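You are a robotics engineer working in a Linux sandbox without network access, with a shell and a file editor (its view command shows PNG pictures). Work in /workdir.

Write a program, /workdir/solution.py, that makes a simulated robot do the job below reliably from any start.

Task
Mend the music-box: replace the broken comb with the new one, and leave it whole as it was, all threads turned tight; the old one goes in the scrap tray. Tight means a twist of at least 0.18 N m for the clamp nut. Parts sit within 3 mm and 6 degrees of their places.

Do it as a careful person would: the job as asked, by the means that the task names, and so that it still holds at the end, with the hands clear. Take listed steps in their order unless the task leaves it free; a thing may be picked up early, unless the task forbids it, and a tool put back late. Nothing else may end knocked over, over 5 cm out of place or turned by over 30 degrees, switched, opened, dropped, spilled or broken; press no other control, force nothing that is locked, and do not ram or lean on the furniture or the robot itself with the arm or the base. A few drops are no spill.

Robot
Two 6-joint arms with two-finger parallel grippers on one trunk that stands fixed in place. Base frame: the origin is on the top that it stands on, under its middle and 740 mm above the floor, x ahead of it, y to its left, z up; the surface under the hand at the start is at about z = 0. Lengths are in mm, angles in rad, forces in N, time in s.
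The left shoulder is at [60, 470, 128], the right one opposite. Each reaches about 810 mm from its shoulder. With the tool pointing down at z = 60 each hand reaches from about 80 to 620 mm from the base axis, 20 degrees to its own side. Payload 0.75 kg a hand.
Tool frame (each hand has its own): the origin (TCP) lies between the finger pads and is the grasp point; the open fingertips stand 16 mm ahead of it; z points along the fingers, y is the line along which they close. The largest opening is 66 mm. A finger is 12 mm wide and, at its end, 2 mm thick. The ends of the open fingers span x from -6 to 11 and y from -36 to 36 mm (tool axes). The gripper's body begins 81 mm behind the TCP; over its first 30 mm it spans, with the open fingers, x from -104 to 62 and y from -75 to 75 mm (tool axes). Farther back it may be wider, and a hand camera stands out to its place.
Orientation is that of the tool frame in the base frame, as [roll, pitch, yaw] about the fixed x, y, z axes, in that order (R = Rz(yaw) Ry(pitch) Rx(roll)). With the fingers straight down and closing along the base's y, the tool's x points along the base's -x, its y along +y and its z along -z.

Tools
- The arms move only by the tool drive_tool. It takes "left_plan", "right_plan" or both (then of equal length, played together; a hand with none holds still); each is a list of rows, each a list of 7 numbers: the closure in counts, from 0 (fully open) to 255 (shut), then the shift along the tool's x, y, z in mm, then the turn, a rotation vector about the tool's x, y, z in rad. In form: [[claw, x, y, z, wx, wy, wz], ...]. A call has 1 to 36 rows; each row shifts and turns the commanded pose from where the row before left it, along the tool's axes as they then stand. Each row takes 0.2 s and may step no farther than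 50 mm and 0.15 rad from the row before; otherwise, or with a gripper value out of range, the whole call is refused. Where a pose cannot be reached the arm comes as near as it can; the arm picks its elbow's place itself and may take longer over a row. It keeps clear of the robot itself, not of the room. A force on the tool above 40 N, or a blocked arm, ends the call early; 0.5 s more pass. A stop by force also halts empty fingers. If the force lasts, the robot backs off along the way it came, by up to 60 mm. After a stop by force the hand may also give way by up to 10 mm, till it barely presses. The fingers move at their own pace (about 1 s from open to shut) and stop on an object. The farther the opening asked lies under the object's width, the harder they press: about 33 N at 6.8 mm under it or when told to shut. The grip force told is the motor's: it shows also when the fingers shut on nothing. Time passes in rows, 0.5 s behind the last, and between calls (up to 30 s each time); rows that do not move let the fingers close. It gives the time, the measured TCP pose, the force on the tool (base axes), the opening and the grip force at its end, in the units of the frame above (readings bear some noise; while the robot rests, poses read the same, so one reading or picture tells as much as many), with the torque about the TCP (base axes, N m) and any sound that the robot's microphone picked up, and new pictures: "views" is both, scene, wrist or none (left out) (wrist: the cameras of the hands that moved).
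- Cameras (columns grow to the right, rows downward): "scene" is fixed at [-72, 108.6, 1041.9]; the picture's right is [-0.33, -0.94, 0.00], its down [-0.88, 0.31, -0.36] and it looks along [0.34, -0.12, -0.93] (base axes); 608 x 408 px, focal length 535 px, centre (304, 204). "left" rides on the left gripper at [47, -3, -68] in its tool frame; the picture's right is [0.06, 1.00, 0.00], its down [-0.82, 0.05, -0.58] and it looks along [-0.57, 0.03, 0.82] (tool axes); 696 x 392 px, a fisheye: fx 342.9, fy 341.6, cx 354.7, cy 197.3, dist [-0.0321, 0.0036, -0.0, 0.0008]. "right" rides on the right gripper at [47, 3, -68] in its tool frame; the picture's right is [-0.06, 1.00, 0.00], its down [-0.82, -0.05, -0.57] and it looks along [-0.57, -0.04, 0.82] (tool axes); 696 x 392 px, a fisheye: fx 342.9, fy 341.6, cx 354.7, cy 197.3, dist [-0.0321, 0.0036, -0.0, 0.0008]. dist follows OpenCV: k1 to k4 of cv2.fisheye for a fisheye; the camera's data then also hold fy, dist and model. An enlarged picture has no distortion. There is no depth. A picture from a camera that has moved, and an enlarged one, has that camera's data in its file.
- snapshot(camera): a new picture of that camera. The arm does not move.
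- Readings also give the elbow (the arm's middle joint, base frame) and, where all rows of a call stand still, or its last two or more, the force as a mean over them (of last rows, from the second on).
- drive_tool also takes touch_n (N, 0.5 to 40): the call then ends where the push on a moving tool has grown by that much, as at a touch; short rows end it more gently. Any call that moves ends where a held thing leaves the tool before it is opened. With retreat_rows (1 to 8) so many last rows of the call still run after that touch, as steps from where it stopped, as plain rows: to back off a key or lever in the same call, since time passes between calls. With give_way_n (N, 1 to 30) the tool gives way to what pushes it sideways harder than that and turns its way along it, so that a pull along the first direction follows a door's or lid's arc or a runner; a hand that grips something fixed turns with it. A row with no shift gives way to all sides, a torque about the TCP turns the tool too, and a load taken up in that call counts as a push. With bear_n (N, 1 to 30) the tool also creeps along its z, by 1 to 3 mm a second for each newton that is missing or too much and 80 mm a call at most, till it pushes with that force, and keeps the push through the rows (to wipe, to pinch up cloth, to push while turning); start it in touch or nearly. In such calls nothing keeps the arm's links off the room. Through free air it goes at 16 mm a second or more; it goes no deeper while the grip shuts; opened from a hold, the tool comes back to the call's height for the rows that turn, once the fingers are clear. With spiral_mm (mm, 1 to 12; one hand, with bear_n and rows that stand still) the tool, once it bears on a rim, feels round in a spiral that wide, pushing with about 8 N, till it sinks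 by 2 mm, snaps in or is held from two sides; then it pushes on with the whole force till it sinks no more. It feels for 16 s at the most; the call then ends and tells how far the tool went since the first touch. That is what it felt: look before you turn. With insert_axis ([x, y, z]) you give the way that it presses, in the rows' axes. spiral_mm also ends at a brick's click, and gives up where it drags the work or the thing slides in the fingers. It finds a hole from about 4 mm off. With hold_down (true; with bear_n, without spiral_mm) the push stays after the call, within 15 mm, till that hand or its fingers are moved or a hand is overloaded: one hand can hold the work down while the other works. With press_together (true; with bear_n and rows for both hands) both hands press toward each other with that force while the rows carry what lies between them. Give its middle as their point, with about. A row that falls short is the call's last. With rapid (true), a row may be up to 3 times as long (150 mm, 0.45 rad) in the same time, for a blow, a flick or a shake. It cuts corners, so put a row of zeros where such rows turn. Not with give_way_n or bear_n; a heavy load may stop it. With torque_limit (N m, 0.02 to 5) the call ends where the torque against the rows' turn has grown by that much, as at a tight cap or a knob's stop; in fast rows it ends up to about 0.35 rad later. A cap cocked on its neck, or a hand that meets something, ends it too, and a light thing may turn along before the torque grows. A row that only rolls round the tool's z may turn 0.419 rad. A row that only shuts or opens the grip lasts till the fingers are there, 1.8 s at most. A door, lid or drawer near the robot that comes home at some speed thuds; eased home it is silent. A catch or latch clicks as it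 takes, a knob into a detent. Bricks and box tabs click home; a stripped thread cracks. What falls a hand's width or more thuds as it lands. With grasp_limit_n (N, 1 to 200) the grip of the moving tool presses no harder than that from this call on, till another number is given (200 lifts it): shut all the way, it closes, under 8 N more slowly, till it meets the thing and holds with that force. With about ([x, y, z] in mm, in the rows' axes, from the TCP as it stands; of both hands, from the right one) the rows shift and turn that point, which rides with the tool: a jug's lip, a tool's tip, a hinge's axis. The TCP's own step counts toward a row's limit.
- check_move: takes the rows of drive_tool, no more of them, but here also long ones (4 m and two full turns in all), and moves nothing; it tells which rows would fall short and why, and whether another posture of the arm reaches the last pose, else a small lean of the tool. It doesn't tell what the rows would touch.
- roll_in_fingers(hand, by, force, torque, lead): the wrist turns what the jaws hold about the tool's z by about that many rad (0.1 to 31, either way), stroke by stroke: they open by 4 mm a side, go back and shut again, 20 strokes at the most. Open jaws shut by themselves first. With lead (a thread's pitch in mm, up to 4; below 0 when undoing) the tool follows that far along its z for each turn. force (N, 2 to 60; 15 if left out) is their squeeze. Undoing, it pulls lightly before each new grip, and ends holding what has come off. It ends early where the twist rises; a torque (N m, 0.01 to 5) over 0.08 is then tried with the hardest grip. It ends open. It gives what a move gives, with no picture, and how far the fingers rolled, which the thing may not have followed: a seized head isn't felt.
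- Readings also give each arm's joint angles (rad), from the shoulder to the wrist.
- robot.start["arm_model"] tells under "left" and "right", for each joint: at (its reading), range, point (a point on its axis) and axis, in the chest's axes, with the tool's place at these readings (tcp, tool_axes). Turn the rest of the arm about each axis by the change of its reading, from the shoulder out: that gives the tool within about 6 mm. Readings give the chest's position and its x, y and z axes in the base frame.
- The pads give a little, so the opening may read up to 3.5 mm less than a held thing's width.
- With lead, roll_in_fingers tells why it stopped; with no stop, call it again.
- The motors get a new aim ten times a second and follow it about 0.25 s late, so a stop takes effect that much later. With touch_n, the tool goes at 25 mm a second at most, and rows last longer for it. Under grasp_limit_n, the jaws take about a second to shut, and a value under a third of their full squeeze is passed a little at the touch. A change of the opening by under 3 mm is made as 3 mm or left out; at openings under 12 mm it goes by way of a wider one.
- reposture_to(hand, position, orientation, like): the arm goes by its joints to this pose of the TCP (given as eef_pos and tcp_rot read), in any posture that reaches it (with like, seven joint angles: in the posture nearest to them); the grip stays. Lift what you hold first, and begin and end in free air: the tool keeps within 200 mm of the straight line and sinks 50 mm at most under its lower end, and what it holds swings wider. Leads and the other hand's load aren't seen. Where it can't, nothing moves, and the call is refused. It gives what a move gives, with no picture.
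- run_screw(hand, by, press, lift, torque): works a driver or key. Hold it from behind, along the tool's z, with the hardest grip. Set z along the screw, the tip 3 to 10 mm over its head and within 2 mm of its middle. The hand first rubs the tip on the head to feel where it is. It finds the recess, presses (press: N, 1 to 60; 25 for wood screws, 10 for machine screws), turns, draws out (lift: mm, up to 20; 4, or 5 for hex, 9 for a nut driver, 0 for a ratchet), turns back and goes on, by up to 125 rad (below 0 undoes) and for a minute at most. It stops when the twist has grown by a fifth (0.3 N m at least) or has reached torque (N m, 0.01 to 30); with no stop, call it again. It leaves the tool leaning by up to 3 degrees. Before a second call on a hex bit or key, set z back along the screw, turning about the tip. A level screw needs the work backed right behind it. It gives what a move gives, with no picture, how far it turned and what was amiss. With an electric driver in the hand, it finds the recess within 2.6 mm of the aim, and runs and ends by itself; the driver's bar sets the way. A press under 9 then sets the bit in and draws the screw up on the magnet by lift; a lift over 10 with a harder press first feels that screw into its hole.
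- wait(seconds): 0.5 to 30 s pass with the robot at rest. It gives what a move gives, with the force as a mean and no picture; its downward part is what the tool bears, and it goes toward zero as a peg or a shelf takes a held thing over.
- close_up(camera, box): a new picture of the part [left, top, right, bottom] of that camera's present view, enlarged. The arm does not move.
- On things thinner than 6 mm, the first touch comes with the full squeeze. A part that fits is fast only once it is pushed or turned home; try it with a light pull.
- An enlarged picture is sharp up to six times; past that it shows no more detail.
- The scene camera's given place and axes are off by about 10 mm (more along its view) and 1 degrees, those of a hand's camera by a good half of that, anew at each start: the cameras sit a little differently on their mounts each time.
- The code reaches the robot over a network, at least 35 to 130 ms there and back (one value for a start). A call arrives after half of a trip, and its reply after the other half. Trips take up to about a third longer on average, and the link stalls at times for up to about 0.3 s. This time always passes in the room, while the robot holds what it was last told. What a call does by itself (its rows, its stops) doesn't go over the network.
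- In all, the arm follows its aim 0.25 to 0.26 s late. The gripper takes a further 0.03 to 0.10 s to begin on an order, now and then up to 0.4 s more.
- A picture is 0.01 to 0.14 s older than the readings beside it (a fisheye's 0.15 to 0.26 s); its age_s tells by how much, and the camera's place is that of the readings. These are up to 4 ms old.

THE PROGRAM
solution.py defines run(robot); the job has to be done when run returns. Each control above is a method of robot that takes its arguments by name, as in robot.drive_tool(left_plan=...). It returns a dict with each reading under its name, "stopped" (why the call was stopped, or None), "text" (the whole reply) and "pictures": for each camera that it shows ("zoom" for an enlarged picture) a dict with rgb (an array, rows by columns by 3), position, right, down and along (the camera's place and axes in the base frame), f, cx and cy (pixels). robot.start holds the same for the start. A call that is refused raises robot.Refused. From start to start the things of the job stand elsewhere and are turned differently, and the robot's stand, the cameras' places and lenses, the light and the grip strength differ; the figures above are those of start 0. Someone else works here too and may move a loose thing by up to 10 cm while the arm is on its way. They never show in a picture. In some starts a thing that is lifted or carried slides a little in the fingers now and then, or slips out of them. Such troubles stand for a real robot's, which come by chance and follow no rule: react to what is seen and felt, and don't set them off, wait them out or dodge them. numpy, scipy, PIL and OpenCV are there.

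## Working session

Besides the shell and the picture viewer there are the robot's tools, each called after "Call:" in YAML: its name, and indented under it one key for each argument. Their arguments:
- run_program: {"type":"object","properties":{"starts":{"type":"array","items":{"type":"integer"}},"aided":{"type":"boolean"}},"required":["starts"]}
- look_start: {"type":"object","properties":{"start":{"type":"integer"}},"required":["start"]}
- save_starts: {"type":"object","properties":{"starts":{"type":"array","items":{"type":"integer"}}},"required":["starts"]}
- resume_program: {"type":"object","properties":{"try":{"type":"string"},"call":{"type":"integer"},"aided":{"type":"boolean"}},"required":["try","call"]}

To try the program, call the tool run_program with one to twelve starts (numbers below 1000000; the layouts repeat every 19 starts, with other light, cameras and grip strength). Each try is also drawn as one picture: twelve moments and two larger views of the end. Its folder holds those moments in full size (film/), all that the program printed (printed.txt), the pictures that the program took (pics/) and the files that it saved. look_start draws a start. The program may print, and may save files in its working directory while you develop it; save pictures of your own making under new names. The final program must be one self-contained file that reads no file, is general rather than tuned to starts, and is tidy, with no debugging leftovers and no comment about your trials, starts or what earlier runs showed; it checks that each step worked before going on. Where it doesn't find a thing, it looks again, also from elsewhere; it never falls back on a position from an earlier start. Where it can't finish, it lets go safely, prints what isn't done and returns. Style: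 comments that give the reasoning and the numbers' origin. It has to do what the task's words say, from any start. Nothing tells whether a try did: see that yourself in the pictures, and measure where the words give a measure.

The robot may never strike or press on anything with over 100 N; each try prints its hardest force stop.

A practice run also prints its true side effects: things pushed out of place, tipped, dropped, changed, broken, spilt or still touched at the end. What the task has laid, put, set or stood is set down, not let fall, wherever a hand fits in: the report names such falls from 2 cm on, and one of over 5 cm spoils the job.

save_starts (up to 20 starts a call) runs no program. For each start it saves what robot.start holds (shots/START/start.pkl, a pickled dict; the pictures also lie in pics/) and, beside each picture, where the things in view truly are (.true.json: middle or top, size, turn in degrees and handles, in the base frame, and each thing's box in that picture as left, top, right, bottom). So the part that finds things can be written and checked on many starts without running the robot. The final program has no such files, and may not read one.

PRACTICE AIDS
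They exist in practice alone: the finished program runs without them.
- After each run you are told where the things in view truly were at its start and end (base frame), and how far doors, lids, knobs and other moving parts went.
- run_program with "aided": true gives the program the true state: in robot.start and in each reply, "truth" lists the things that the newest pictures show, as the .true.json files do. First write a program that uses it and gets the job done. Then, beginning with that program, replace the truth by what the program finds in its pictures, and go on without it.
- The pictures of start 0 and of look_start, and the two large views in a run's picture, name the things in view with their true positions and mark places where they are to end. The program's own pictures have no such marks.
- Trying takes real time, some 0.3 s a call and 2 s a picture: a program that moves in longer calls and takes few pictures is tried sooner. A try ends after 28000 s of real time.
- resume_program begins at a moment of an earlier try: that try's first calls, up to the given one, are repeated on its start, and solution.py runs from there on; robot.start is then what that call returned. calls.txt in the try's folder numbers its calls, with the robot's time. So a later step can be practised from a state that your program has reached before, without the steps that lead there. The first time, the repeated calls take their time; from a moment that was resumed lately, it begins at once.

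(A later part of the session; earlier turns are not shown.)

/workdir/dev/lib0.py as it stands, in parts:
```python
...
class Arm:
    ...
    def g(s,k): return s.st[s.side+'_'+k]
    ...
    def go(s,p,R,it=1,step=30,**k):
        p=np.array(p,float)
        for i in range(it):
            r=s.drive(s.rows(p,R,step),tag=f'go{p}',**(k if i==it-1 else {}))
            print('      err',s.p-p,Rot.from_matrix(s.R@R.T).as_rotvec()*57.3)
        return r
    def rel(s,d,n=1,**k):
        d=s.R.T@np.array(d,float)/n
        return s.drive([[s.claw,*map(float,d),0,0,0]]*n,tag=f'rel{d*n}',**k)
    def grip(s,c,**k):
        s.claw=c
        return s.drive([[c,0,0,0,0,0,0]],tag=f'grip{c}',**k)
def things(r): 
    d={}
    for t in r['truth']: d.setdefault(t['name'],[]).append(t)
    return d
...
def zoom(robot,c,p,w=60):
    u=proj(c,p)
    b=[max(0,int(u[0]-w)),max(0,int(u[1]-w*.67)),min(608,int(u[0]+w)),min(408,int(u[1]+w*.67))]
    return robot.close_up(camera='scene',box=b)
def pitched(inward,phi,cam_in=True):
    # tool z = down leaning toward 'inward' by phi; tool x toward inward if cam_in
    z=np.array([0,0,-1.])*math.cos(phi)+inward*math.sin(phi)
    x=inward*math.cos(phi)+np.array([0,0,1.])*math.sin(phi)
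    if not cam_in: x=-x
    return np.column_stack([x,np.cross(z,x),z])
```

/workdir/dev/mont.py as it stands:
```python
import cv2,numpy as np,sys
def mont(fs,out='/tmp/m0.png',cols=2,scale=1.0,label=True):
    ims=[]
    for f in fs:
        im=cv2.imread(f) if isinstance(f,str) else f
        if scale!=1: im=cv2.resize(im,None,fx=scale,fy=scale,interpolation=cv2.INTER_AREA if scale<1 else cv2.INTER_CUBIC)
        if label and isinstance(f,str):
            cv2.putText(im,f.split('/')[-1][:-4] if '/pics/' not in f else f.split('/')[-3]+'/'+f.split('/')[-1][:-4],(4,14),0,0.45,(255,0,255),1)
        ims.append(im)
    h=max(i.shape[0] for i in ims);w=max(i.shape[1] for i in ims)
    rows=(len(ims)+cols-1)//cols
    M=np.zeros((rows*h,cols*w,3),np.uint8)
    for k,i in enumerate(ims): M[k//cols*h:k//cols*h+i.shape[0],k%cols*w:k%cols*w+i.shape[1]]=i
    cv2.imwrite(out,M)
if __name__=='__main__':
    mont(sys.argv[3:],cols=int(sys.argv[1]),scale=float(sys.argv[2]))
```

Call:
run_program:
  starts: [17]
  aided: true

```text
start 17: the program ran to its end; ended at 32 s after 32 calls; force stops 1, the hardest at 40 N; side effects: none; picture: runs/006_start17/film.png
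truly, at the start (base frame, mm): musical box middle [247.0, -10.0, 40.0], turned -89.0 degrees; new comb middle [246.0, -274.0, 5.0], turned 30.0 degrees; clamp bar middle [211.0, -10.0, 56.0], turned -89.0 degrees; clamp nut middle [210.0, 32.0, 67.0], turned -89.0 degrees; clamp nut middle [212.0, -52.0, 67.0], turned -89.0 degrees; broken comb middle [232.0, -10.0, 47.0], turned -89.0 degrees; scrap tray inside top [195.0, 287.0, 4.0], turned -118.0 degrees; leaflet middle [481.0, -50.0, 133.0], turned -91.0 degrees; scrap tray middle [195.0, 287.0, 13.0], turned -118.0 degrees
truly, at the end (base frame, mm): musical box middle [247.0, -10.0, 40.0], turned -89.0 degrees; new comb middle [233.0, -278.0, 5.0], turned 31.0 degrees; clamp bar middle [211.0, -10.0, 56.0], turned -89.0 degrees; clamp nut middle [210.0, 32.0, 67.0], turned -89.0 degrees; clamp nut middle [212.0, -52.0, 67.0], turned -89.0 degrees; broken comb middle [232.0, -10.0, 47.0], turned -89.0 degrees; scrap tray inside top [195.0, 287.0, 4.0], turned -118.0 degrees; scrap tray middle [195.0, 287.0, 13.0], turned -118.0 degrees; leaflet middle [506.0, -47.0, 133.0], turned -87.0 degrees
3.84] [ 1.21 -1.45  0.73]
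rel[-9.43 -0.1  17.64] t=21.4 p=[ 313.3 -249.7   28.9] rot=[ 179.75  -28.59 -148.12] F=[1.0, 0.6, -4.8] T=[0.12, -0.29, 0.03] gap=42.6 gf=0.0 stop=stopped in row 4 (right hand): the force on the tool changed by as much as was asked; the commanded pose now lies on the row's line, as far along as the tool got
     ['stops so far: 1, the hardest at 40 N', "stopped in row 4 (right hand): the force on the tool changed by as much as was asked; the commanded pose now lies on the row's line, as far along as the tool got"]
rel[ 1.91  0.02 -3.51] t=22.2 p=[ 311.9 -250.3   31.1] rot=[ 179.69  -28.99 -148.12] F=[2.5, 1.4, -6.1] T=[0.15, -0.3, 0.01] gap=42.6 gf=0.0 stop=None
     ['stops so far: 1, the hardest at 40 N']
rel[0. 0. 0.] t=23.0 p=[ 312.  -250.3   31.3] rot=[ 179.75  -28.94 -148.12] F=[2.0, 1.8, -5.6] T=[0.16, -0.24, 0.0] gap=42.6 gf=0.0 stop=None
     ['stops so far: 1, the hardest at 40 N']
rel[14.    0.21  7.74] t=24.4 p=[ 301.3 -258.5   33.3] rot=[ 179.69  -28.71 -148.12] F=[9.7, 7.4, -4.1] T=[-0.23, 0.13, 0.09] gap=42.6 gf=0.1 stop=None
     ['stops so far: 1, the hardest at 40 N']
[{'name': 'new comb', 'centre': [233.0, -278.0, 5.0], 'size': [120.0, 68.0, 10.0], 'yaw': 31.0, 'tilt': 0, 'foot_top_z': [0.0, 10.0]}]
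grip255 t=26.0 p=[ 300.2 -257.5   33.2] rot=[ 179.81  -28.59 -148.24] F=[8.6, 7.4, -3.1] T=[-0.11, 0.25, 0.0] gap=0.0 gf=24.7 stop=None
     ['stops so far: 1, the hardest at 40 N']
[{'name': 'new comb', 'centre': [233.0, -278.0, 5.0], 'size': [120.0, 68.0, 10.0], 'yaw': 31.0, 'tilt': 0, 'foot_top_z': [0.0, 10.0]}]
rel[ 14.36   0.09 -26.34] t=27.5 p=[ 297.5 -259.3   60.3] rot=[ 179.92  -28.99 -148.24] F=[1.2, -0.1, -6.6] T=[0.25, -0.21, -0.04] gap=0.0 gf=23.4 stop=None
     ['stops so far: 1, the hardest at 40 N']
[{'name': 'new comb', 'centre': [233.0, -278.0, 5.0], 'size': [120.0, 68.0, 10.0], 'yaw': 31.0, 'tilt': 0, 'foot_top_z': [0.0, 10.0]}]
rel[-14.54  -0.04  26.24] t=29.4 p=[ 302.3 -255.2   42.9] rot=[ 179.69  -27.45 -148.24] F=[1.7, 1.5, 5.0] T=[-0.24, 0.2, 0.09] gap=0.0 gf=24.4 stop=None
     ['stops so far: 1, the hardest at 40 N']
grip90 t=30.8 p=[ 302.1 -255.2   41.9] rot=[ 179.69  -27.27 -148.29] F=[0.9, 1.2, 4.5] T=[-0.22, 0.21, 0.01] gap=43.2 gf=0.1 stop=None
     ['stops so far: 1, the hardest at 40 N']
rel[ 27.49   0.3  -53.33] t=32.2 p=[ 300.1 -256.5   90.9] rot=[ 179.69  -28.88 -148.01] F=[0.9, 0.4, -6.4] T=[0.17, -0.19, 0.01] gap=43.2 gf=0.0 stop=None
     ['stops so far: 1, the hardest at 40 N']
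```

```bash
cd /workdir; d=$(ls -d runs/* | tail -1); cut -c1-200 $d/printed.txt | grep -v err; python3 dev/mont.py 3 0.8 $(ls $d/pics/*zoom.png) $(ls $d/pics/*right.png | sed -n '5,7p;11,13p')
```

```text
go[ 318.85 -256.19  116.  ] t=1.9 p=[ 318.3 -255.3  113.2] rot=[ 179.92   -0.29 -150.18] F=[7.9, 6.9, 0.0] T=[-0.25, 0.09, 0.02] gap=42.9 gf=0.1 stop=None
go[ 318.85 -256.19   31.  ] t=3.1 p=[ 320.1 -255.    38.4] rot=[ 179.58    0.92 -149.9 ] F=[1.9, 0.5, 4.9] T=[-0.19, 0.14, 0.03] gap=42.9 gf=0.0 stop=None
go[ 318.85 -256.19   31.  ] t=4.0 p=[ 319.2 -256.    29.9] rot=[ 179.92   -0.11 -150.01] F=[0.5, -0.7, 3.9] T=[-0.11, 0.28, -0.06] gap=42.9 gf=0.0 stop=None
rel[-0.04 -0.03 20.  ] t=5.7 p=[ 320.  -255.4   16.4] rot=[-179.92    0.23 -149.72] F=[-0.1, 0.2, -2.1] T=[0.16, -0.28, 0.04] gap=42.9 gf=0.1 stop=stopped in row 4 (right hand): the force on the tool 
     ["stopped in row 4 (right hand): the force on the tool changed by as much as was asked; the commanded pose now lies on the row's line, as far along as the tool got"]
rel[-0.02 -0.01 -4.  ] t=6.5 p=[ 318.  -257.3   16.4] rot=[-179.69   -0.63 -149.72] F=[2.7, 2.0, -6.2] T=[0.12, -0.23, 0.06] gap=42.9 gf=0.0 stop=None
rel[0. 0. 0.] t=7.3 p=[ 318.  -257.4   16.5] rot=[-179.69   -0.69 -149.72] F=[2.3, 2.2, -6.6] T=[0.13, -0.26, 0.1] gap=42.9 gf=0.0 stop=None
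rel[16.    0.08  0.19] t=8.7 p=[ 307.6 -264.3   18.4] rot=[-179.86   -0.69 -150.13] F=[9.2, 6.7, -3.2] T=[-0.04, -0.05, -0.01] gap=42.9 gf=0.0 stop=None
[{'name': 'new comb', 'centre': [238.0, -279.0, 5.0], 'size': [120.0, 68.0, 10.0], 'yaw': 31.0, 'tilt': 0, 'foot_top_z': [0.0, 10.0]}]
grip255 t=10.0 p=[ 305.9 -263.2   18.6] rot=[-179.81   -0.69 -149.9 ] F=[5.7, 5.6, 0.6] T=[0.13, -0.34, 0.0] gap=25.7 gf=33.3 stop=None
[{'name': 'new comb', 'centre': [236.0, -279.0, 5.0], 'size': [120.0, 68.0, 10.0], 'yaw': 32.0, 'tilt': 0, 'foot_top_z': [0.0, 10.0]}]
rel[  0.36  -0.11 -30.  ] t=11.6 p=[ 301.9 -267.5   43.9] rot=[-179.58   -1.72 -149.78] F=[1.5, 0.0, -8.9] T=[0.19, -0.32, 0.12] gap=25.7 gf=33.2 stop=None
[{'name': 'new comb', 'centre': [232.0, -280.0, 18.0], 'size': [120.0, 68.0, 10.0], 'yaw': 30.0, 'tilt': 13, 'foot_top_z': [0.0, 36.0]}]
rel[-0.9   0.23 29.99] t=13.5 p=[ 306.  -262.7   23.5] rot=[-179.92   -0.11 -150.01] F=[0.9, -0.2, 4.4] T=[-0.32, 0.23, 0.06] gap=25.7 gf=33.3 stop=None
grip90 t=14.5 p=[ 305.7 -263.1   22.9] rot=[-179.92   -0.11 -150.01] F=[1.6, 1.4, 3.0] T=[-0.23, 0.16, 0.05] gap=42.6 gf=0.0 stop=None
rel[  0.12  -0.1  -60.  ] t=15.9 p=[ 302.9 -266.    75.3] rot=[-179.69   -1.38 -150.01] F=[0.6, -0.1, -6.3] T=[0.11, -0.26, 0.0] gap=42.6 gf=0.1 stop=None
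go[ 312.39 -254.8   113.86] t=17.6 p=[ 313.8 -255.5  119.9] rot=[ 179.98  -28.48 -148.81] F=[-7.7, -7.0, -1.3] T=[0.07, -0.2, 0.03] gap=42.6 gf=0.1 stop=None
go[ 312.39 -254.8    28.86] t=19.0 p=[ 313.  -252.2   70.8] rot=[ 179.69  -29.39 -148.01] F=[1.0, 0.6, -6.2] T=[0.26, -0.19, -0.05] gap=42.6 gf=0.0 stop=stopped in row 4 (right hand): the force on the
     ['stops so far: 1, the hardest at 40 N', 'stopped in row 4 (right hand): the force on the tool passed its limit at 40 N (the readings are from after the stop); the commanded pose is now the measu
go[ 312.39 -254.8    28.86] t=20.0 p=[ 314.5 -249.1   42.7] rot=[ 179.69  -28.13 -148.12] F=[-1.4, 1.4, 7.3] T=[0.02, -0.52, 0.16] gap=42.6 gf=0.1 stop=None
     ['stops so far: 1, the hardest at 40 N']
rel[-9.43 -0.1  17.64] t=21.4 p=[ 313.3 -249.7   28.9] rot=[ 179.75  -28.59 -148.12] F=[1.0, 0.6, -4.8] T=[0.12, -0.29, 0.03] gap=42.6 gf=0.0 stop=stopped in row 4 (right hand): the force on the tool 
     ['stops so far: 1, the hardest at 40 N', "stopped in row 4 (right hand): the force on the tool changed by as much as was asked; the commanded pose now lies on the row's line, as far along as the 
rel[ 1.91  0.02 -3.51] t=22.2 p=[ 311.9 -250.3   31.1] rot=[ 179.69  -28.99 -148.12] F=[2.5, 1.4, -6.1] T=[0.15, -0.3, 0.01] gap=42.6 gf=0.0 stop=None
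     ['stops so far: 1, the hardest at 40 N']
rel[0. 0. 0.] t=23.0 p=[ 312.  -250.3   31.3] rot=[ 179.75  -28.94 -148.12] F=[2.0, 1.8, -5.6] T=[0.16, -0.24, 0.0] gap=42.6 gf=0.0 stop=None
     ['stops so far: 1, the hardest at 40 N']
rel[14.    0.21  7.74] t=24.4 p=[ 301.3 -258.5   33.3] rot=[ 179.69  -28.71 -148.12] F=[9.7, 7.4, -4.1] T=[-0.23, 0.13, 0.09] gap=42.6 gf=0.1 stop=None
     ['stops so far: 1, the hardest at 40 N']
[{'name': 'new comb', 'centre': [233.0, -278.0, 5.0], 'size': [120.0, 68.0, 10.0], 'yaw': 31.0, 'tilt': 0, 'foot_top_z': [0.0, 10.0]}]
grip255 t=26.0 p=[ 300.2 -257.5   33.2] rot=[ 179.81  -28.59 -148.24] F=[8.6, 7.4, -3.1] T=[-0.11, 0.25, 0.0] gap=0.0 gf=24.7 stop=None
     ['stops so far: 1, the hardest at 40 N']
[{'name': 'new comb', 'centre': [233.0, -278.0, 5.0], 'size': [120.0, 68.0, 10.0], 'yaw': 31.0, 'tilt': 0, 'foot_top_z': [0.0, 10.0]}]
rel[ 14.36   0.09 -26.34] t=27.5 p=[ 297.5 -259.3   60.3] rot=[ 179.92  -28.99 -148.24] F=[1.2, -0.1, -6.6] T=[0.25, -0.21, -0.04] gap=0.0 gf=23.4 stop=None
     ['stops so far: 1, the hardest at 40 N']
[{'name': 'new comb', 'centre': [233.0, -278.0, 5.0], 'size': [120.0, 68.0, 10.0], 'yaw': 31.0, 'tilt': 0, 'foot_top_z': [0.0, 10.0]}]
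rel[-14.54  -0.04  26.24] t=29.4 p=[ 302.3 -255.2   42.9] rot=[ 179.69  -27.45 -148.24] F=[1.7, 1.5, 5.0] T=[-0.24, 0.2, 0.09] gap=0.0 gf=24.4 stop=None
     ['stops so far: 1, the hardest at 40 N']
grip90 t=30.8 p=[ 302.1 -255.2   41.9] rot=[ 179.69  -27.27 -148.29] F=[0.9, 1.2, 4.5] T=[-0.22, 0.21, 0.01] gap=43.2 gf=0.1 stop=None
     ['stops so far: 1, the hardest at 40 N']
rel[ 27.49   0.3  -53.33] t=32.2 p=[ 300.1 -256.5   90.9] rot=[ 179.69  -28.88 -148.01] F=[0.9, 0.4, -6.4] T=[0.17, -0.19, 0.01] gap=43.2 gf=0.0 stop=None
     ['stops so far: 1, the hardest at 40 N']
```

View /tmp/m0.png

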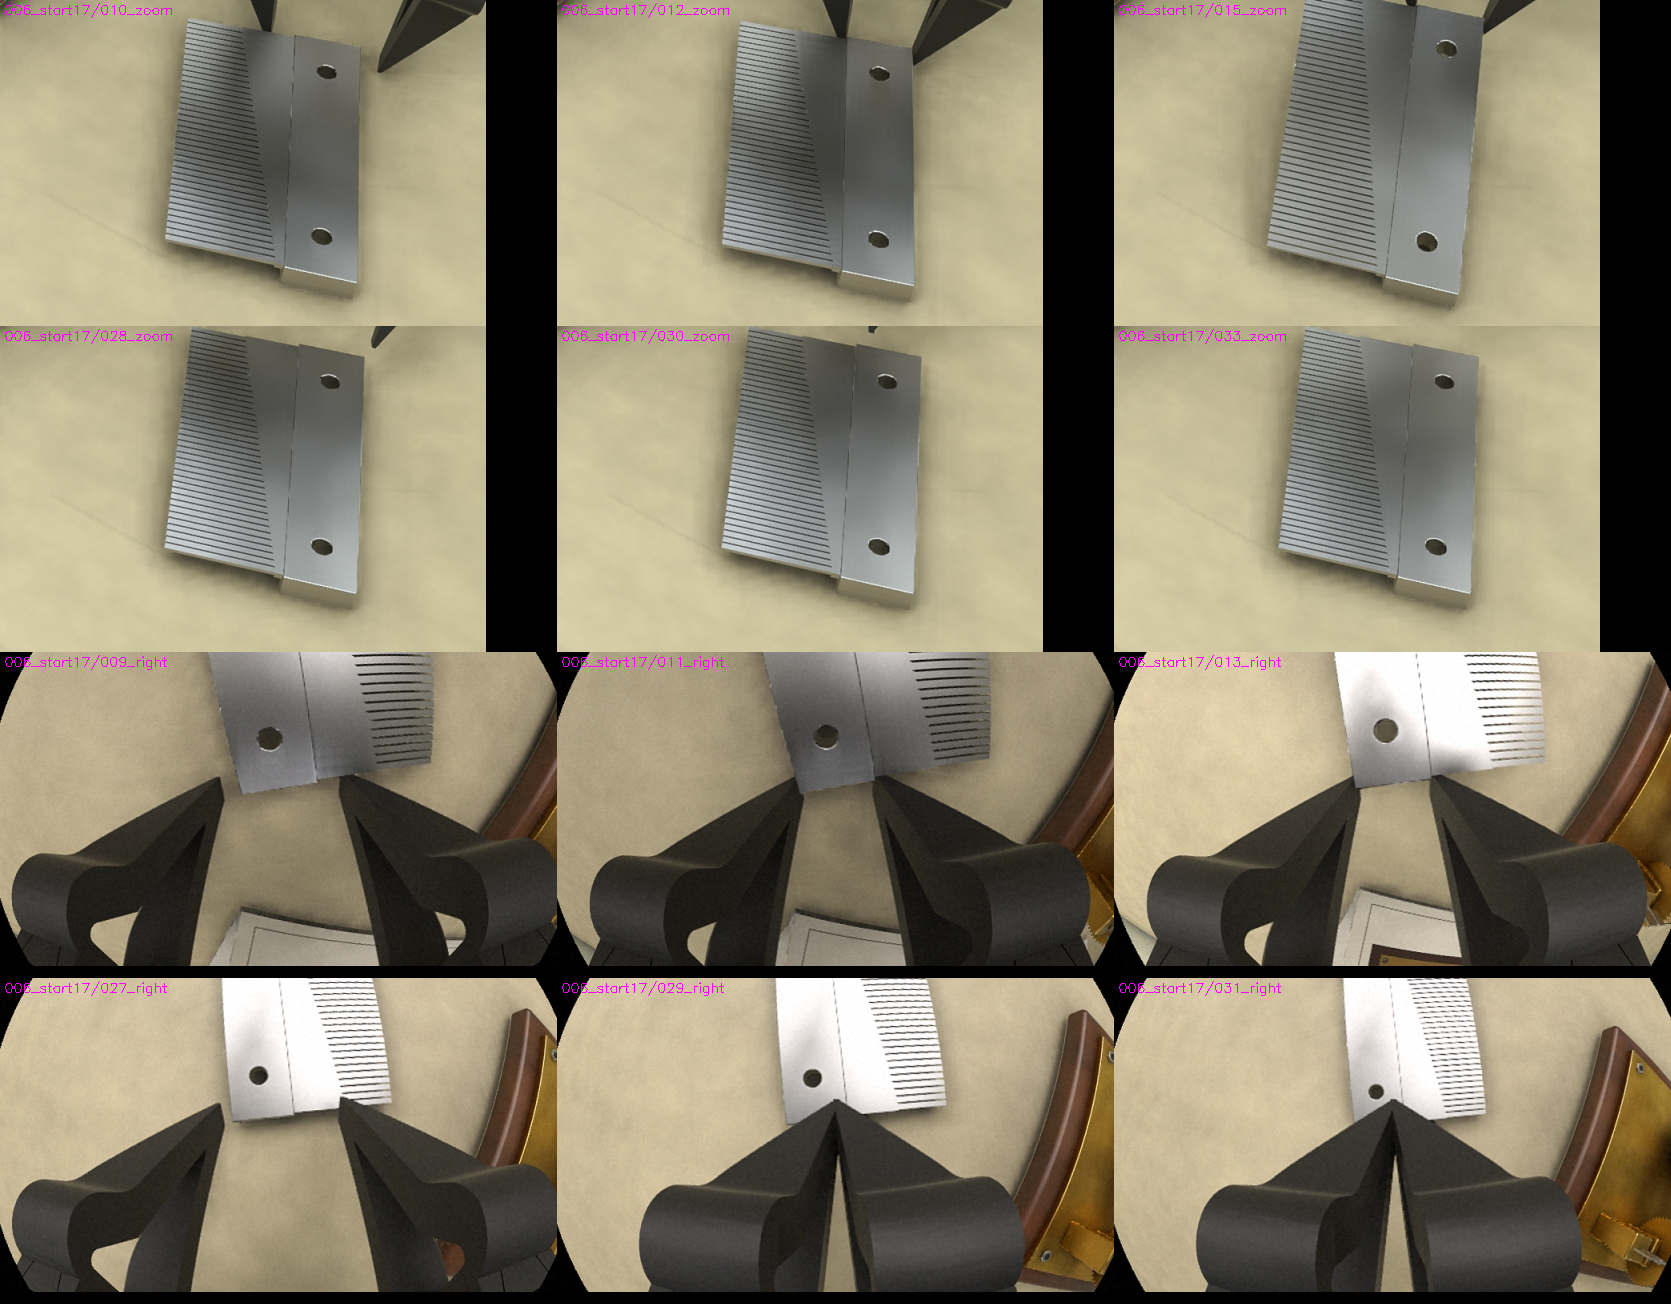

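```bash
cd /workdir; cat > dev/e5.py <<'EOF'
def run(robot):
    st=dict(robot.start); T=things(st); sc=st['pictures']['scene']
    A=Arm(robot,'right',st)
    quiet=lambda *a: None
    loud=A.show
    def weigh():
        A.show=quiet; f=[]
        for i in range(3):
            for s in (1,-1):
                A.rel([0,0,12*s],3); f.append(A.g('force')+A.g('wrist_torque'))
        A.show=loud
        return np.mean(f,0)
    for phi in (0,20,35,48):
        print('=====',phi)
        phi=math.radians(phi)
        c=things(robot.snapshot(camera='scene'))['new comb'][0]; yaw=math.radians(c['yaw']); c0=np.array(c['centre']); c0[2]=0
        ex=np.array([math.cos(yaw),math.sin(yaw),0]); ey=np.array([-ex[1],ex[0],0]); ez=np.array([0,0,1.])
        R=pitched(-ex,phi,False)
        A.claw=100
        tip=c0+72*ex-21*ey
        A.show=quiet
        A.go(tip+ez*100-16*R[:,2],R,1)
        A.go(tip+ez*15-16*R[:,2],R,2)
        A.rel([0,0,-25],5,touch_n=6)
        A.show=loud
        A.rel([0,0,2],1)
        A.rel(-ex*22,4)
        A.grip(255,views='wrist')
        A.rel([0,0,40],6,views='wrist')
        r=zoom(robot,sc,c0,65); print(things(r).get('new comb'))
        if phi>0.8:
            A.rel([0,0,110],16,views='wrist')
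            r=zoom(robot,sc,c0,65); print(things(r).get('new comb'))
            print('with',weigh())
            A.grip(0)
            print('without',weigh())
            break
        A.rel([0,0,-50],8,touch_n=8)
        A.grip(90)
        A.rel([0,0,60],4)
EOF
sed -i 's/            print(.      err.*/            pass/' dev/lib0.py
cat dev/lib0.py dev/e5.py > solution.py
```

```text
(no output)
```

Call:
run_program:
  starts: [5]
  aided: true

```text
start 5: the program ran to its end; ended at 75 s after 64 calls; force stops 0; side effects: none; picture: runs/007_start5/film.png
truly, at the start (base frame, mm): musical box middle [268.0, -22.0, 40.0], turned -75.0 degrees; new comb middle [413.0, -294.0, 5.0], turned -124.0 degrees; clamp bar middle [234.0, -31.0, 56.0], turned -75.0 degrees; clamp nut middle [223.0, 9.0, 67.0], turned -75.0 degrees; clamp nut middle [245.0, -72.0, 67.0], turned -75.0 degrees; broken comb middle [254.0, -25.0, 47.0], turned -75.0 degrees; scrap tray inside top [208.0, 303.0, 4.0], turned -80.0 degrees; leaflet middle [560.0, 23.0, 133.0], turned -100.0 degrees; scrap tray middle [208.0, 303.0, 13.0], turned -80.0 degrees
truly, at the end (base frame, mm): musical box middle [268.0, -22.0, 40.0], turned -75.0 degrees; new comb middle [441.0, -253.0, 5.0], turned -117.0 degrees; clamp bar middle [234.0, -31.0, 56.0], turned -75.0 degrees; clamp nut middle [223.0, 9.0, 67.0], turned -75.0 degrees; clamp nut middle [245.0, -72.0, 67.0], turned -75.0 degrees; broken comb middle [254.0, -25.0, 47.0], turned -75.0 degrees; scrap tray inside top [208.0, 303.0, 4.0], turned -80.0 degrees; leaflet middle [560.0, 23.0, 133.0], turned -100.0 degrees; scrap tray middle [208.0, 303.0, 13.0], turned -80.0 degrees
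] gap=39.6 gf=0.1 stop=None
grip255 t=38.8 p=[ 376.1 -320.5   23.4] rot=[ 179.01   34.09 -121.19] F=[-8.3, -2.3, 1.0] T=[-0.09, -0.12, -0.18] gap=0.0 gf=25.6 stop=None
rel[-22.42   0.58 -33.12] t=40.5 p=[ 374.5 -320.    55.8] rot=[ 178.03   33.52 -121.59] F=[-1.2, 0.4, -8.3] T=[-0.02, -0.17, -0.18] gap=0.0 gf=25.8 stop=None
[{'name': 'new comb', 'centre': [432.0, -268.0, 5.0], 'size': [120.0, 68.0, 10.0], 'yaw': -119.0, 'tilt': 0, 'foot_top_z': [0.0, 10.0]}]
rel[27.61 -1.44 41.66] t=43.1 p=[ 380.5 -318.1   26.4] rot=[ 179.12   34.61 -120.62] F=[5.5, 0.1, -3.4] T=[0.1, 0.02, -0.01] gap=0.0 gf=25.6 stop=stopped in row 8 (right hand): the force on the tool changed by as much as was asked; the commanded pose now lies on the row's line, as far along as the tool got
     ["stopped in row 8 (right hand): the force on the tool changed by as much as was asked; the commanded pose now lies on the row's line, as far along as the tool got"]
grip90 t=44.5 p=[ 379.5 -318.2   26.1] rot=[ 178.89   34.32 -121.02] F=[9.1, 1.6, -3.2] T=[-0.07, -0.02, 0.13] gap=42.8 gf=0.0 stop=None
rel[-33.83   0.97 -49.54] t=45.9 p=[ 374.8 -319.1   79.8] rot=[ 178.2    33.81 -121.3 ] F=[-0.1, 0.9, -7.5] T=[-0.04, -0.21, -0.19] gap=42.8 gf=0.0 stop=None
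===== 48
rel[-1.49 -0.01 -1.33] t=51.3 p=[ 376.9 -330.7   19.6] rot=[ 179.81   48.02 -117.01] F=[0.6, -0.5, -5.0] T=[0.29, -0.08, 0.1] gap=40.0 gf=0.6 stop=None
rel[-14.72  -0.06  16.35] t=52.6 p=[ 385.3 -313.2   22.1] rot=[-180.04   48.02 -116.89] F=[-8.5, -3.3, 5.0] T=[0.11, -0.05, 0.24] gap=39.8 gf=0.1 stop=None
grip255 t=53.8 p=[ 385.6 -312.    21.7] rot=[-179.69   47.9  -116.66] F=[-6.0, -1.2, 3.6] T=[0.21, 0.0, 0.2] gap=0.0 gf=26.2 stop=None
rel[-29.68  -0.15 -26.82] t=55.5 p=[ 383.5 -313.3   53.4] rot=[ 178.89   47.1  -117.98] F=[-0.7, 0.3, -7.2] T=[-0.14, -0.07, -0.25] gap=0.0 gf=25.8 stop=None
[{'name': 'new comb', 'centre': [441.0, -253.0, 5.0], 'size': [120.0, 68.0, 10.0], 'yaw': -117.0, 'tilt': 0, 'foot_top_z': [0.0, 10.0]}]
rel[-80.58   1.47 -74.87] t=59.4 p=[ 382.7 -312.8  162.6] rot=[ 179.01   47.22 -117.64] F=[1.0, 0.9, -7.5] T=[0.01, -0.15, -0.22] gap=0.0 gf=25.6 stop=None
[{'name': 'new comb', 'centre': [441.0, -253.0, 5.0], 'size': [120.0, 68.0, 10.0], 'yaw': -117.0, 'tilt': 0, 'foot_top_z': [0.0, 10.0]}]
with [ 1.08  0.53 -1.23  0.    0.   -0.01]
grip0 t=67.9 p=[ 385.9 -312.7  173.8] rot=[-179.29   48.19 -116.32] F=[0.6, 0.4, 4.5] T=[-0.12, 0.01, 0.03] gap=66.0 gf=0.2 stop=None
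without [ 1.07  0.42 -1.1   0.01  0.   -0.01]
```

```bash
cd /workdir; d=$(ls -d runs/* | tail -1); cut -c1-180 $d/printed.txt | grep -v '^  ' | grep -v "^rel.*gap=4" ; python3 dev/mont.py 3 0.8 $(ls $d/pics/*right.png | tail -n +2)
```

```text
===== 0
grip255 t=9.3 p=[ 364.4 -327.3   17.8] rot=[-179.92   -0.69 -124.4 ] F=[-9.1, -5.4, -0.4] T=[0.27, -0.2, -0.05] gap=25.1 gf=32.6 stop=None
rel[  0.48  -0.06 -40.  ] t=11.0 p=[ 361.9 -329.5   48.7] rot=[ 179.41   -2.01 -124.  ] F=[0.3, 0.1, -10.4] T=[-0.05, -0.16, 0.03] gap=25.1 gf=33.5 stop=None
[{'name': 'new comb', 'centre': [414.0, -291.0, 34.0], 'size': [120.0, 68.0, 10.0], 'yaw': -121.0, 'tilt': 2, 'foot_top_z': [27.0, 41.0]}]
rel[-1.75 -0.53 49.97] t=13.8 p=[ 368.8 -325.1   17.9] rot=[-179.69   -0.29 -123.88] F=[-1.6, -0.5, -2.8] T=[0.16, -0.34, 0.03] gap=25.1 gf=33.1 stop=stopped in row 8 (right hand):
grip90 t=14.8 p=[ 368.  -325.7   17.9] rot=[-179.86   -0.52 -123.94] F=[-0.7, -0.2, -1.9] T=[0.01, -0.3, 0.05] gap=43.0 gf=0.1 stop=None
===== 20
grip255 t=24.1 p=[ 373.1 -326.    21.9] rot=[ 180.04   19.88 -120.73] F=[-8.5, -2.1, 0.2] T=[-0.13, -0.29, -0.08] gap=25.5 gf=32.7 stop=None
rel[-13.6   -0.02 -37.62] t=25.9 p=[ 370.9 -326.    54. ] rot=[ 179.01   19.02 -120.67] F=[-0.1, -0.2, -9.9] T=[0.07, -0.22, -0.11] gap=25.5 gf=32.8 stop=None
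[{'name': 'new comb', 'centre': [419.0, -283.0, 21.0], 'size': [120.0, 68.0, 10.0], 'yaw': -121.0, 'tilt': 15, 'foot_top_z': [0.0, 42.0]}]
rel[16.3  -0.83 47.26] t=28.7 p=[ 378.5 -323.3   21.9] rot=[-179.92   20.4  -120.39] F=[0.4, 1.6, -2.2] T=[0.1, -0.39, -0.13] gap=25.5 gf=32.9 stop=stopped in row 8 (right hand): t
grip90 t=29.7 p=[ 378.2 -323.5   21.4] rot=[-179.69   20.11 -120.5 ] F=[6.4, 1.9, -2.3] T=[0.05, -0.06, -0.07] gap=42.6 gf=0.0 stop=None
===== 35
rel[-1.14  0.03 -1.64] t=36.3 p=[ 365.3 -335.8   21.7] rot=[ 178.78   34.61 -120.79] F=[1.1, 0.2, -3.6] T=[0.26, 0.03, 0.14] gap=39.6 gf=0.6 stop=None
rel[-18.11   0.03  12.5 ] t=37.6 p=[ 375.6 -320.7   23.2] rot=[ 178.72   34.49 -121.65] F=[-8.2, -3.6, 1.9] T=[0.19, 0.17, 0.08] gap=39.6 gf=0.1 stop=None
grip255 t=38.8 p=[ 376.1 -320.5   23.4] rot=[ 179.01   34.09 -121.19] F=[-8.3, -2.3, 1.0] T=[-0.09, -0.12, -0.18] gap=0.0 gf=25.6 stop=None
rel[-22.42   0.58 -33.12] t=40.5 p=[ 374.5 -320.    55.8] rot=[ 178.03   33.52 -121.59] F=[-1.2, 0.4, -8.3] T=[-0.02, -0.17, -0.18] gap=0.0 gf=25.8 stop=None
[{'name': 'new comb', 'centre': [432.0, -268.0, 5.0], 'size': [120.0, 68.0, 10.0], 'yaw': -119.0, 'tilt': 0, 'foot_top_z': [0.0, 10.0]}]
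rel[27.61 -1.44 41.66] t=43.1 p=[ 380.5 -318.1   26.4] rot=[ 179.12   34.61 -120.62] F=[5.5, 0.1, -3.4] T=[0.1, 0.02, -0.01] gap=0.0 gf=25.6 stop=stopped in row 8 (right hand): the
grip90 t=44.5 p=[ 379.5 -318.2   26.1] rot=[ 178.89   34.32 -121.02] F=[9.1, 1.6, -3.2] T=[-0.07, -0.02, 0.13] gap=42.8 gf=0.0 stop=None
===== 48
rel[-14.72  -0.06  16.35] t=52.6 p=[ 385.3 -313.2   22.1] rot=[-180.04   48.02 -116.89] F=[-8.5, -3.3, 5.0] T=[0.11, -0.05, 0.24] gap=39.8 gf=0.1 stop=None
grip255 t=53.8 p=[ 385.6 -312.    21.7] rot=[-179.69   47.9  -116.66] F=[-6.0, -1.2, 3.6] T=[0.21, 0.0, 0.2] gap=0.0 gf=26.2 stop=None
rel[-29.68  -0.15 -26.82] t=55.5 p=[ 383.5 -313.3   53.4] rot=[ 178.89   47.1  -117.98] F=[-0.7, 0.3, -7.2] T=[-0.14, -0.07, -0.25] gap=0.0 gf=25.8 stop=None
[{'name': 'new comb', 'centre': [441.0, -253.0, 5.0], 'size': [120.0, 68.0, 10.0], 'yaw': -117.0, 'tilt': 0, 'foot_top_z': [0.0, 10.0]}]
rel[-80.58   1.47 -74.87] t=59.4 p=[ 382.7 -312.8  162.6] rot=[ 179.01   47.22 -117.64] F=[1.0, 0.9, -7.5] T=[0.01, -0.15, -0.22] gap=0.0 gf=25.6 stop=None
[{'name': 'new comb', 'centre': [441.0, -253.0, 5.0], 'size': [120.0, 68.0, 10.0], 'yaw': -117.0, 'tilt': 0, 'foot_top_z': [0.0, 10.0]}]
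with [ 1.08  0.53 -1.23  0.    0.   -0.01]
grip0 t=67.9 p=[ 385.9 -312.7  173.8] rot=[-179.29   48.19 -116.32] F=[0.6, 0.4, 4.5] T=[-0.12, 0.01, 0.03] gap=66.0 gf=0.2 stop=None
without [ 1.07  0.42 -1.1   0.01  0.   -0.01]
```

View /tmp/m0.png

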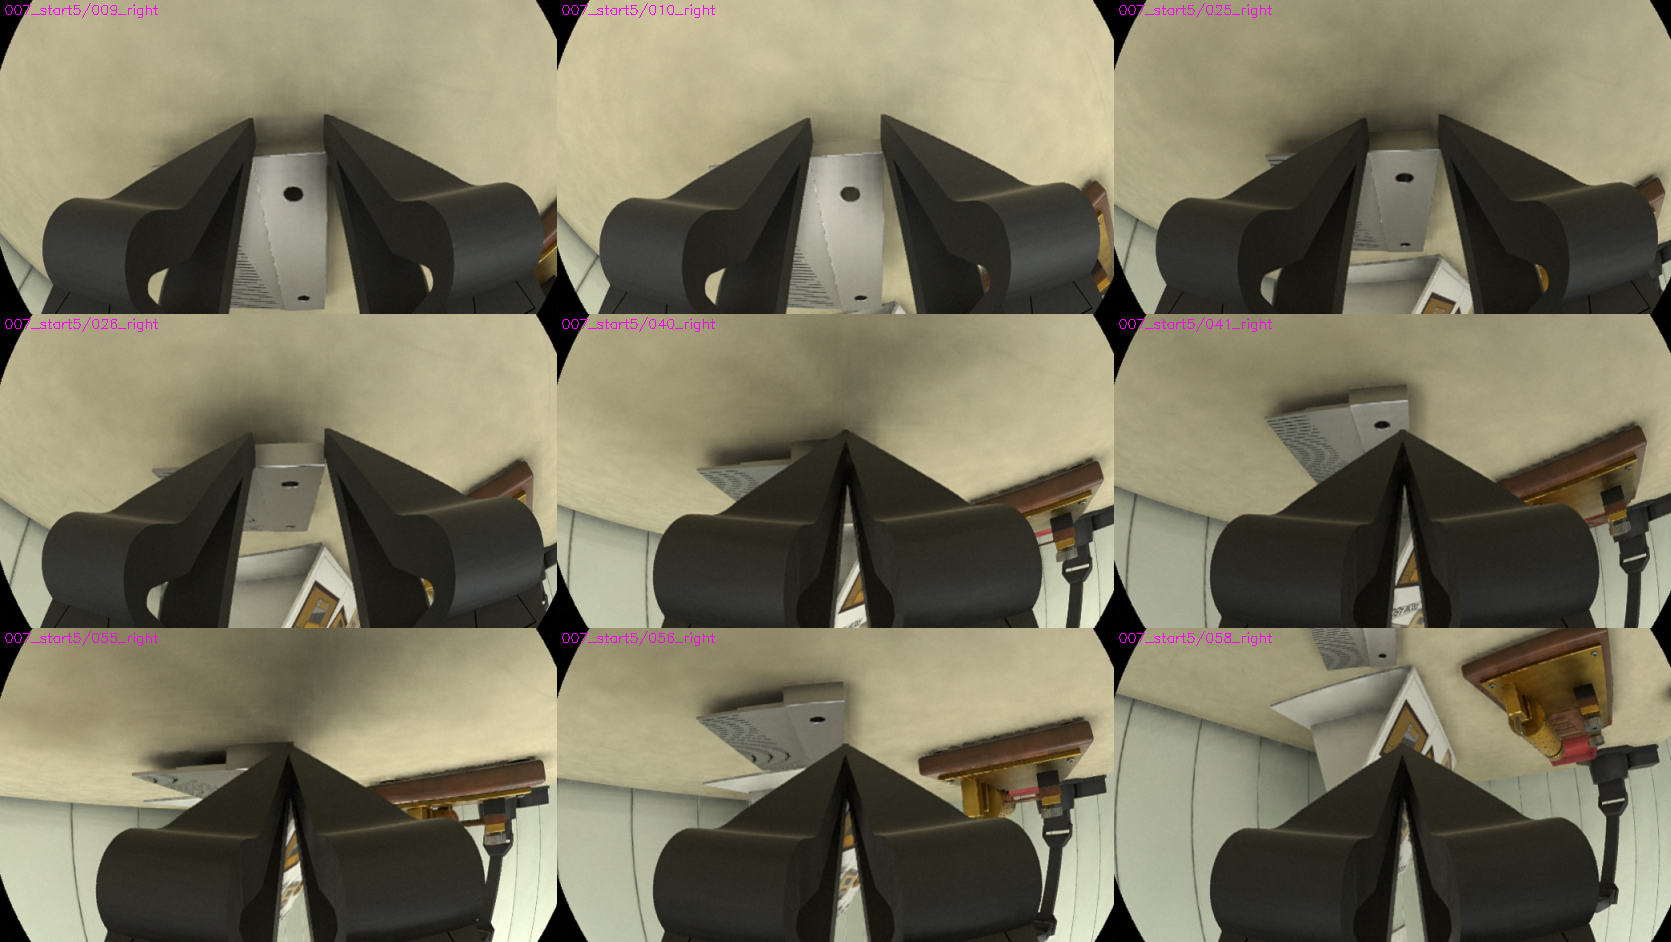

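```bash
cd /workdir
python3 - <<'EOF'
import pickle,numpy as np,cv2
from scipy.spatial.transform import Rotation as Rot
np.set_printoptions(precision=2,suppress=True,linewidth=200)
ims=[]
for s in range(19):
    d=pickle.load(open(f'shots/{s}/start.pkl','rb'))
    for side in ('left','right'):
        c=d['pictures'][side];R=Rot.from_euler('xyz',d[side+'_tcp_rot']).as_matrix();p=np.array(d[side+'_eef_pos'])
        if s<7:print(s,side,R.T@(c['position']-p),R.T@c['right'],R.T@c['along'],c['f'],c['fy'],c['cx'],c['cy'],c['dist'],p)
        if s<6: ims.append(c['rgb'][...,::-1])
import sys;sys.path.insert(0,'dev')
from mont import mont
mont(ims,cols=3,scale=0.8)
EOF
```

```text
0 left [ 47.14  -2.67 -68.33] [0.06 1.   0.  ] [-0.58  0.03  0.82] 342.9 341.6 354.7 197.3 [-0.03  0.   -0.    0.  ] [335.5 108.1 246.9]
0 right [ 47.26   2.72 -68.1 ] [-0.06  1.    0.  ] [-0.57 -0.04  0.82] 342.9 341.6 354.7 197.3 [-0.03  0.   -0.    0.  ] [ 324.8 -136.8  259.3]
1 left [ 46.68  -2.49 -68.16] [ 0.06  1.   -0.  ] [-0.57  0.03  0.82] 342.9 341.6 354.7 197.3 [-0.03  0.   -0.    0.  ] [321.1 267.9 284.3]
1 right [ 48.69   2.78 -66.92] [-0.06  1.   -0.  ] [-0.57 -0.03  0.82] 342.9 341.6 354.7 197.3 [-0.03  0.   -0.    0.  ] [288.6  -7.1 224.2]
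2 left [ 46.98  -2.5  -68.19] [0.06 1.   0.  ] [-0.57  0.03  0.82] 342.9 341.6 354.7 197.3 [-0.03  0.   -0.    0.  ] [291.3 344.3 259. ]
2 right [ 47.27   2.14 -68.31] [-0.06  1.    0.  ] [-0.57 -0.04  0.82] 342.9 341.6 354.7 197.3 [-0.03  0.   -0.    0.  ] [289.2   1.3 223.7]
3 left [ 46.82  -2.98 -68.05] [0.06 1.   0.  ] [-0.57  0.03  0.82] 342.9 341.6 354.7 197.3 [-0.03  0.   -0.    0.  ] [396.4 469.4 257.1]
3 right [ 47.02   3.29 -68.16] [-0.06  1.    0.  ] [-0.57 -0.03  0.82] 342.9 341.6 354.7 197.3 [-0.03  0.   -0.    0.  ] [ 390.1 -410.6  260.9]
4 left [ 47.36  -2.8  -68.22] [ 0.06  1.   -0.  ] [-0.57  0.03  0.82] 342.9 341.6 354.7 197.3 [-0.03  0.   -0.    0.  ] [287.5  22.9 223.9]
4 right [ 46.65   2.49 -68.07] [-0.06  1.   -0.  ] [-0.57 -0.03  0.82] 342.9 341.6 354.7 197.3 [-0.03  0.   -0.    0.  ] [ 363.1 -286.7  247.9]
5 left [ 47.1   -2.98 -68.12] [0.06 1.   0.  ] [-0.57  0.03  0.82] 342.9 341.6 354.7 197.3 [-0.03  0.   -0.    0.  ] [332.3 118.  264.9]
5 right [ 46.43   3.09 -67.84] [-0.06  1.    0.  ] [-0.57 -0.04  0.82] 342.9 341.6 354.7 197.3 [-0.03  0.   -0.    0.  ] [ 323.  -140.9  224.9]
6 left [ 46.93  -2.81 -68.08] [ 0.06  1.   -0.  ] [-0.58  0.04  0.82] 342.9 341.6 354.7 197.3 [-0.03  0.   -0.    0.  ] [287.7  17.  224.2]
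6 right [ 47.59   2.94 -68.11] [-0.06  1.   -0.  ] [-0.57 -0.03  0.82] 342.9 341.6 354.7 197.3 [-0.03  0.   -0.    0.  ] [ 283.2 -211.3  305.4]
```

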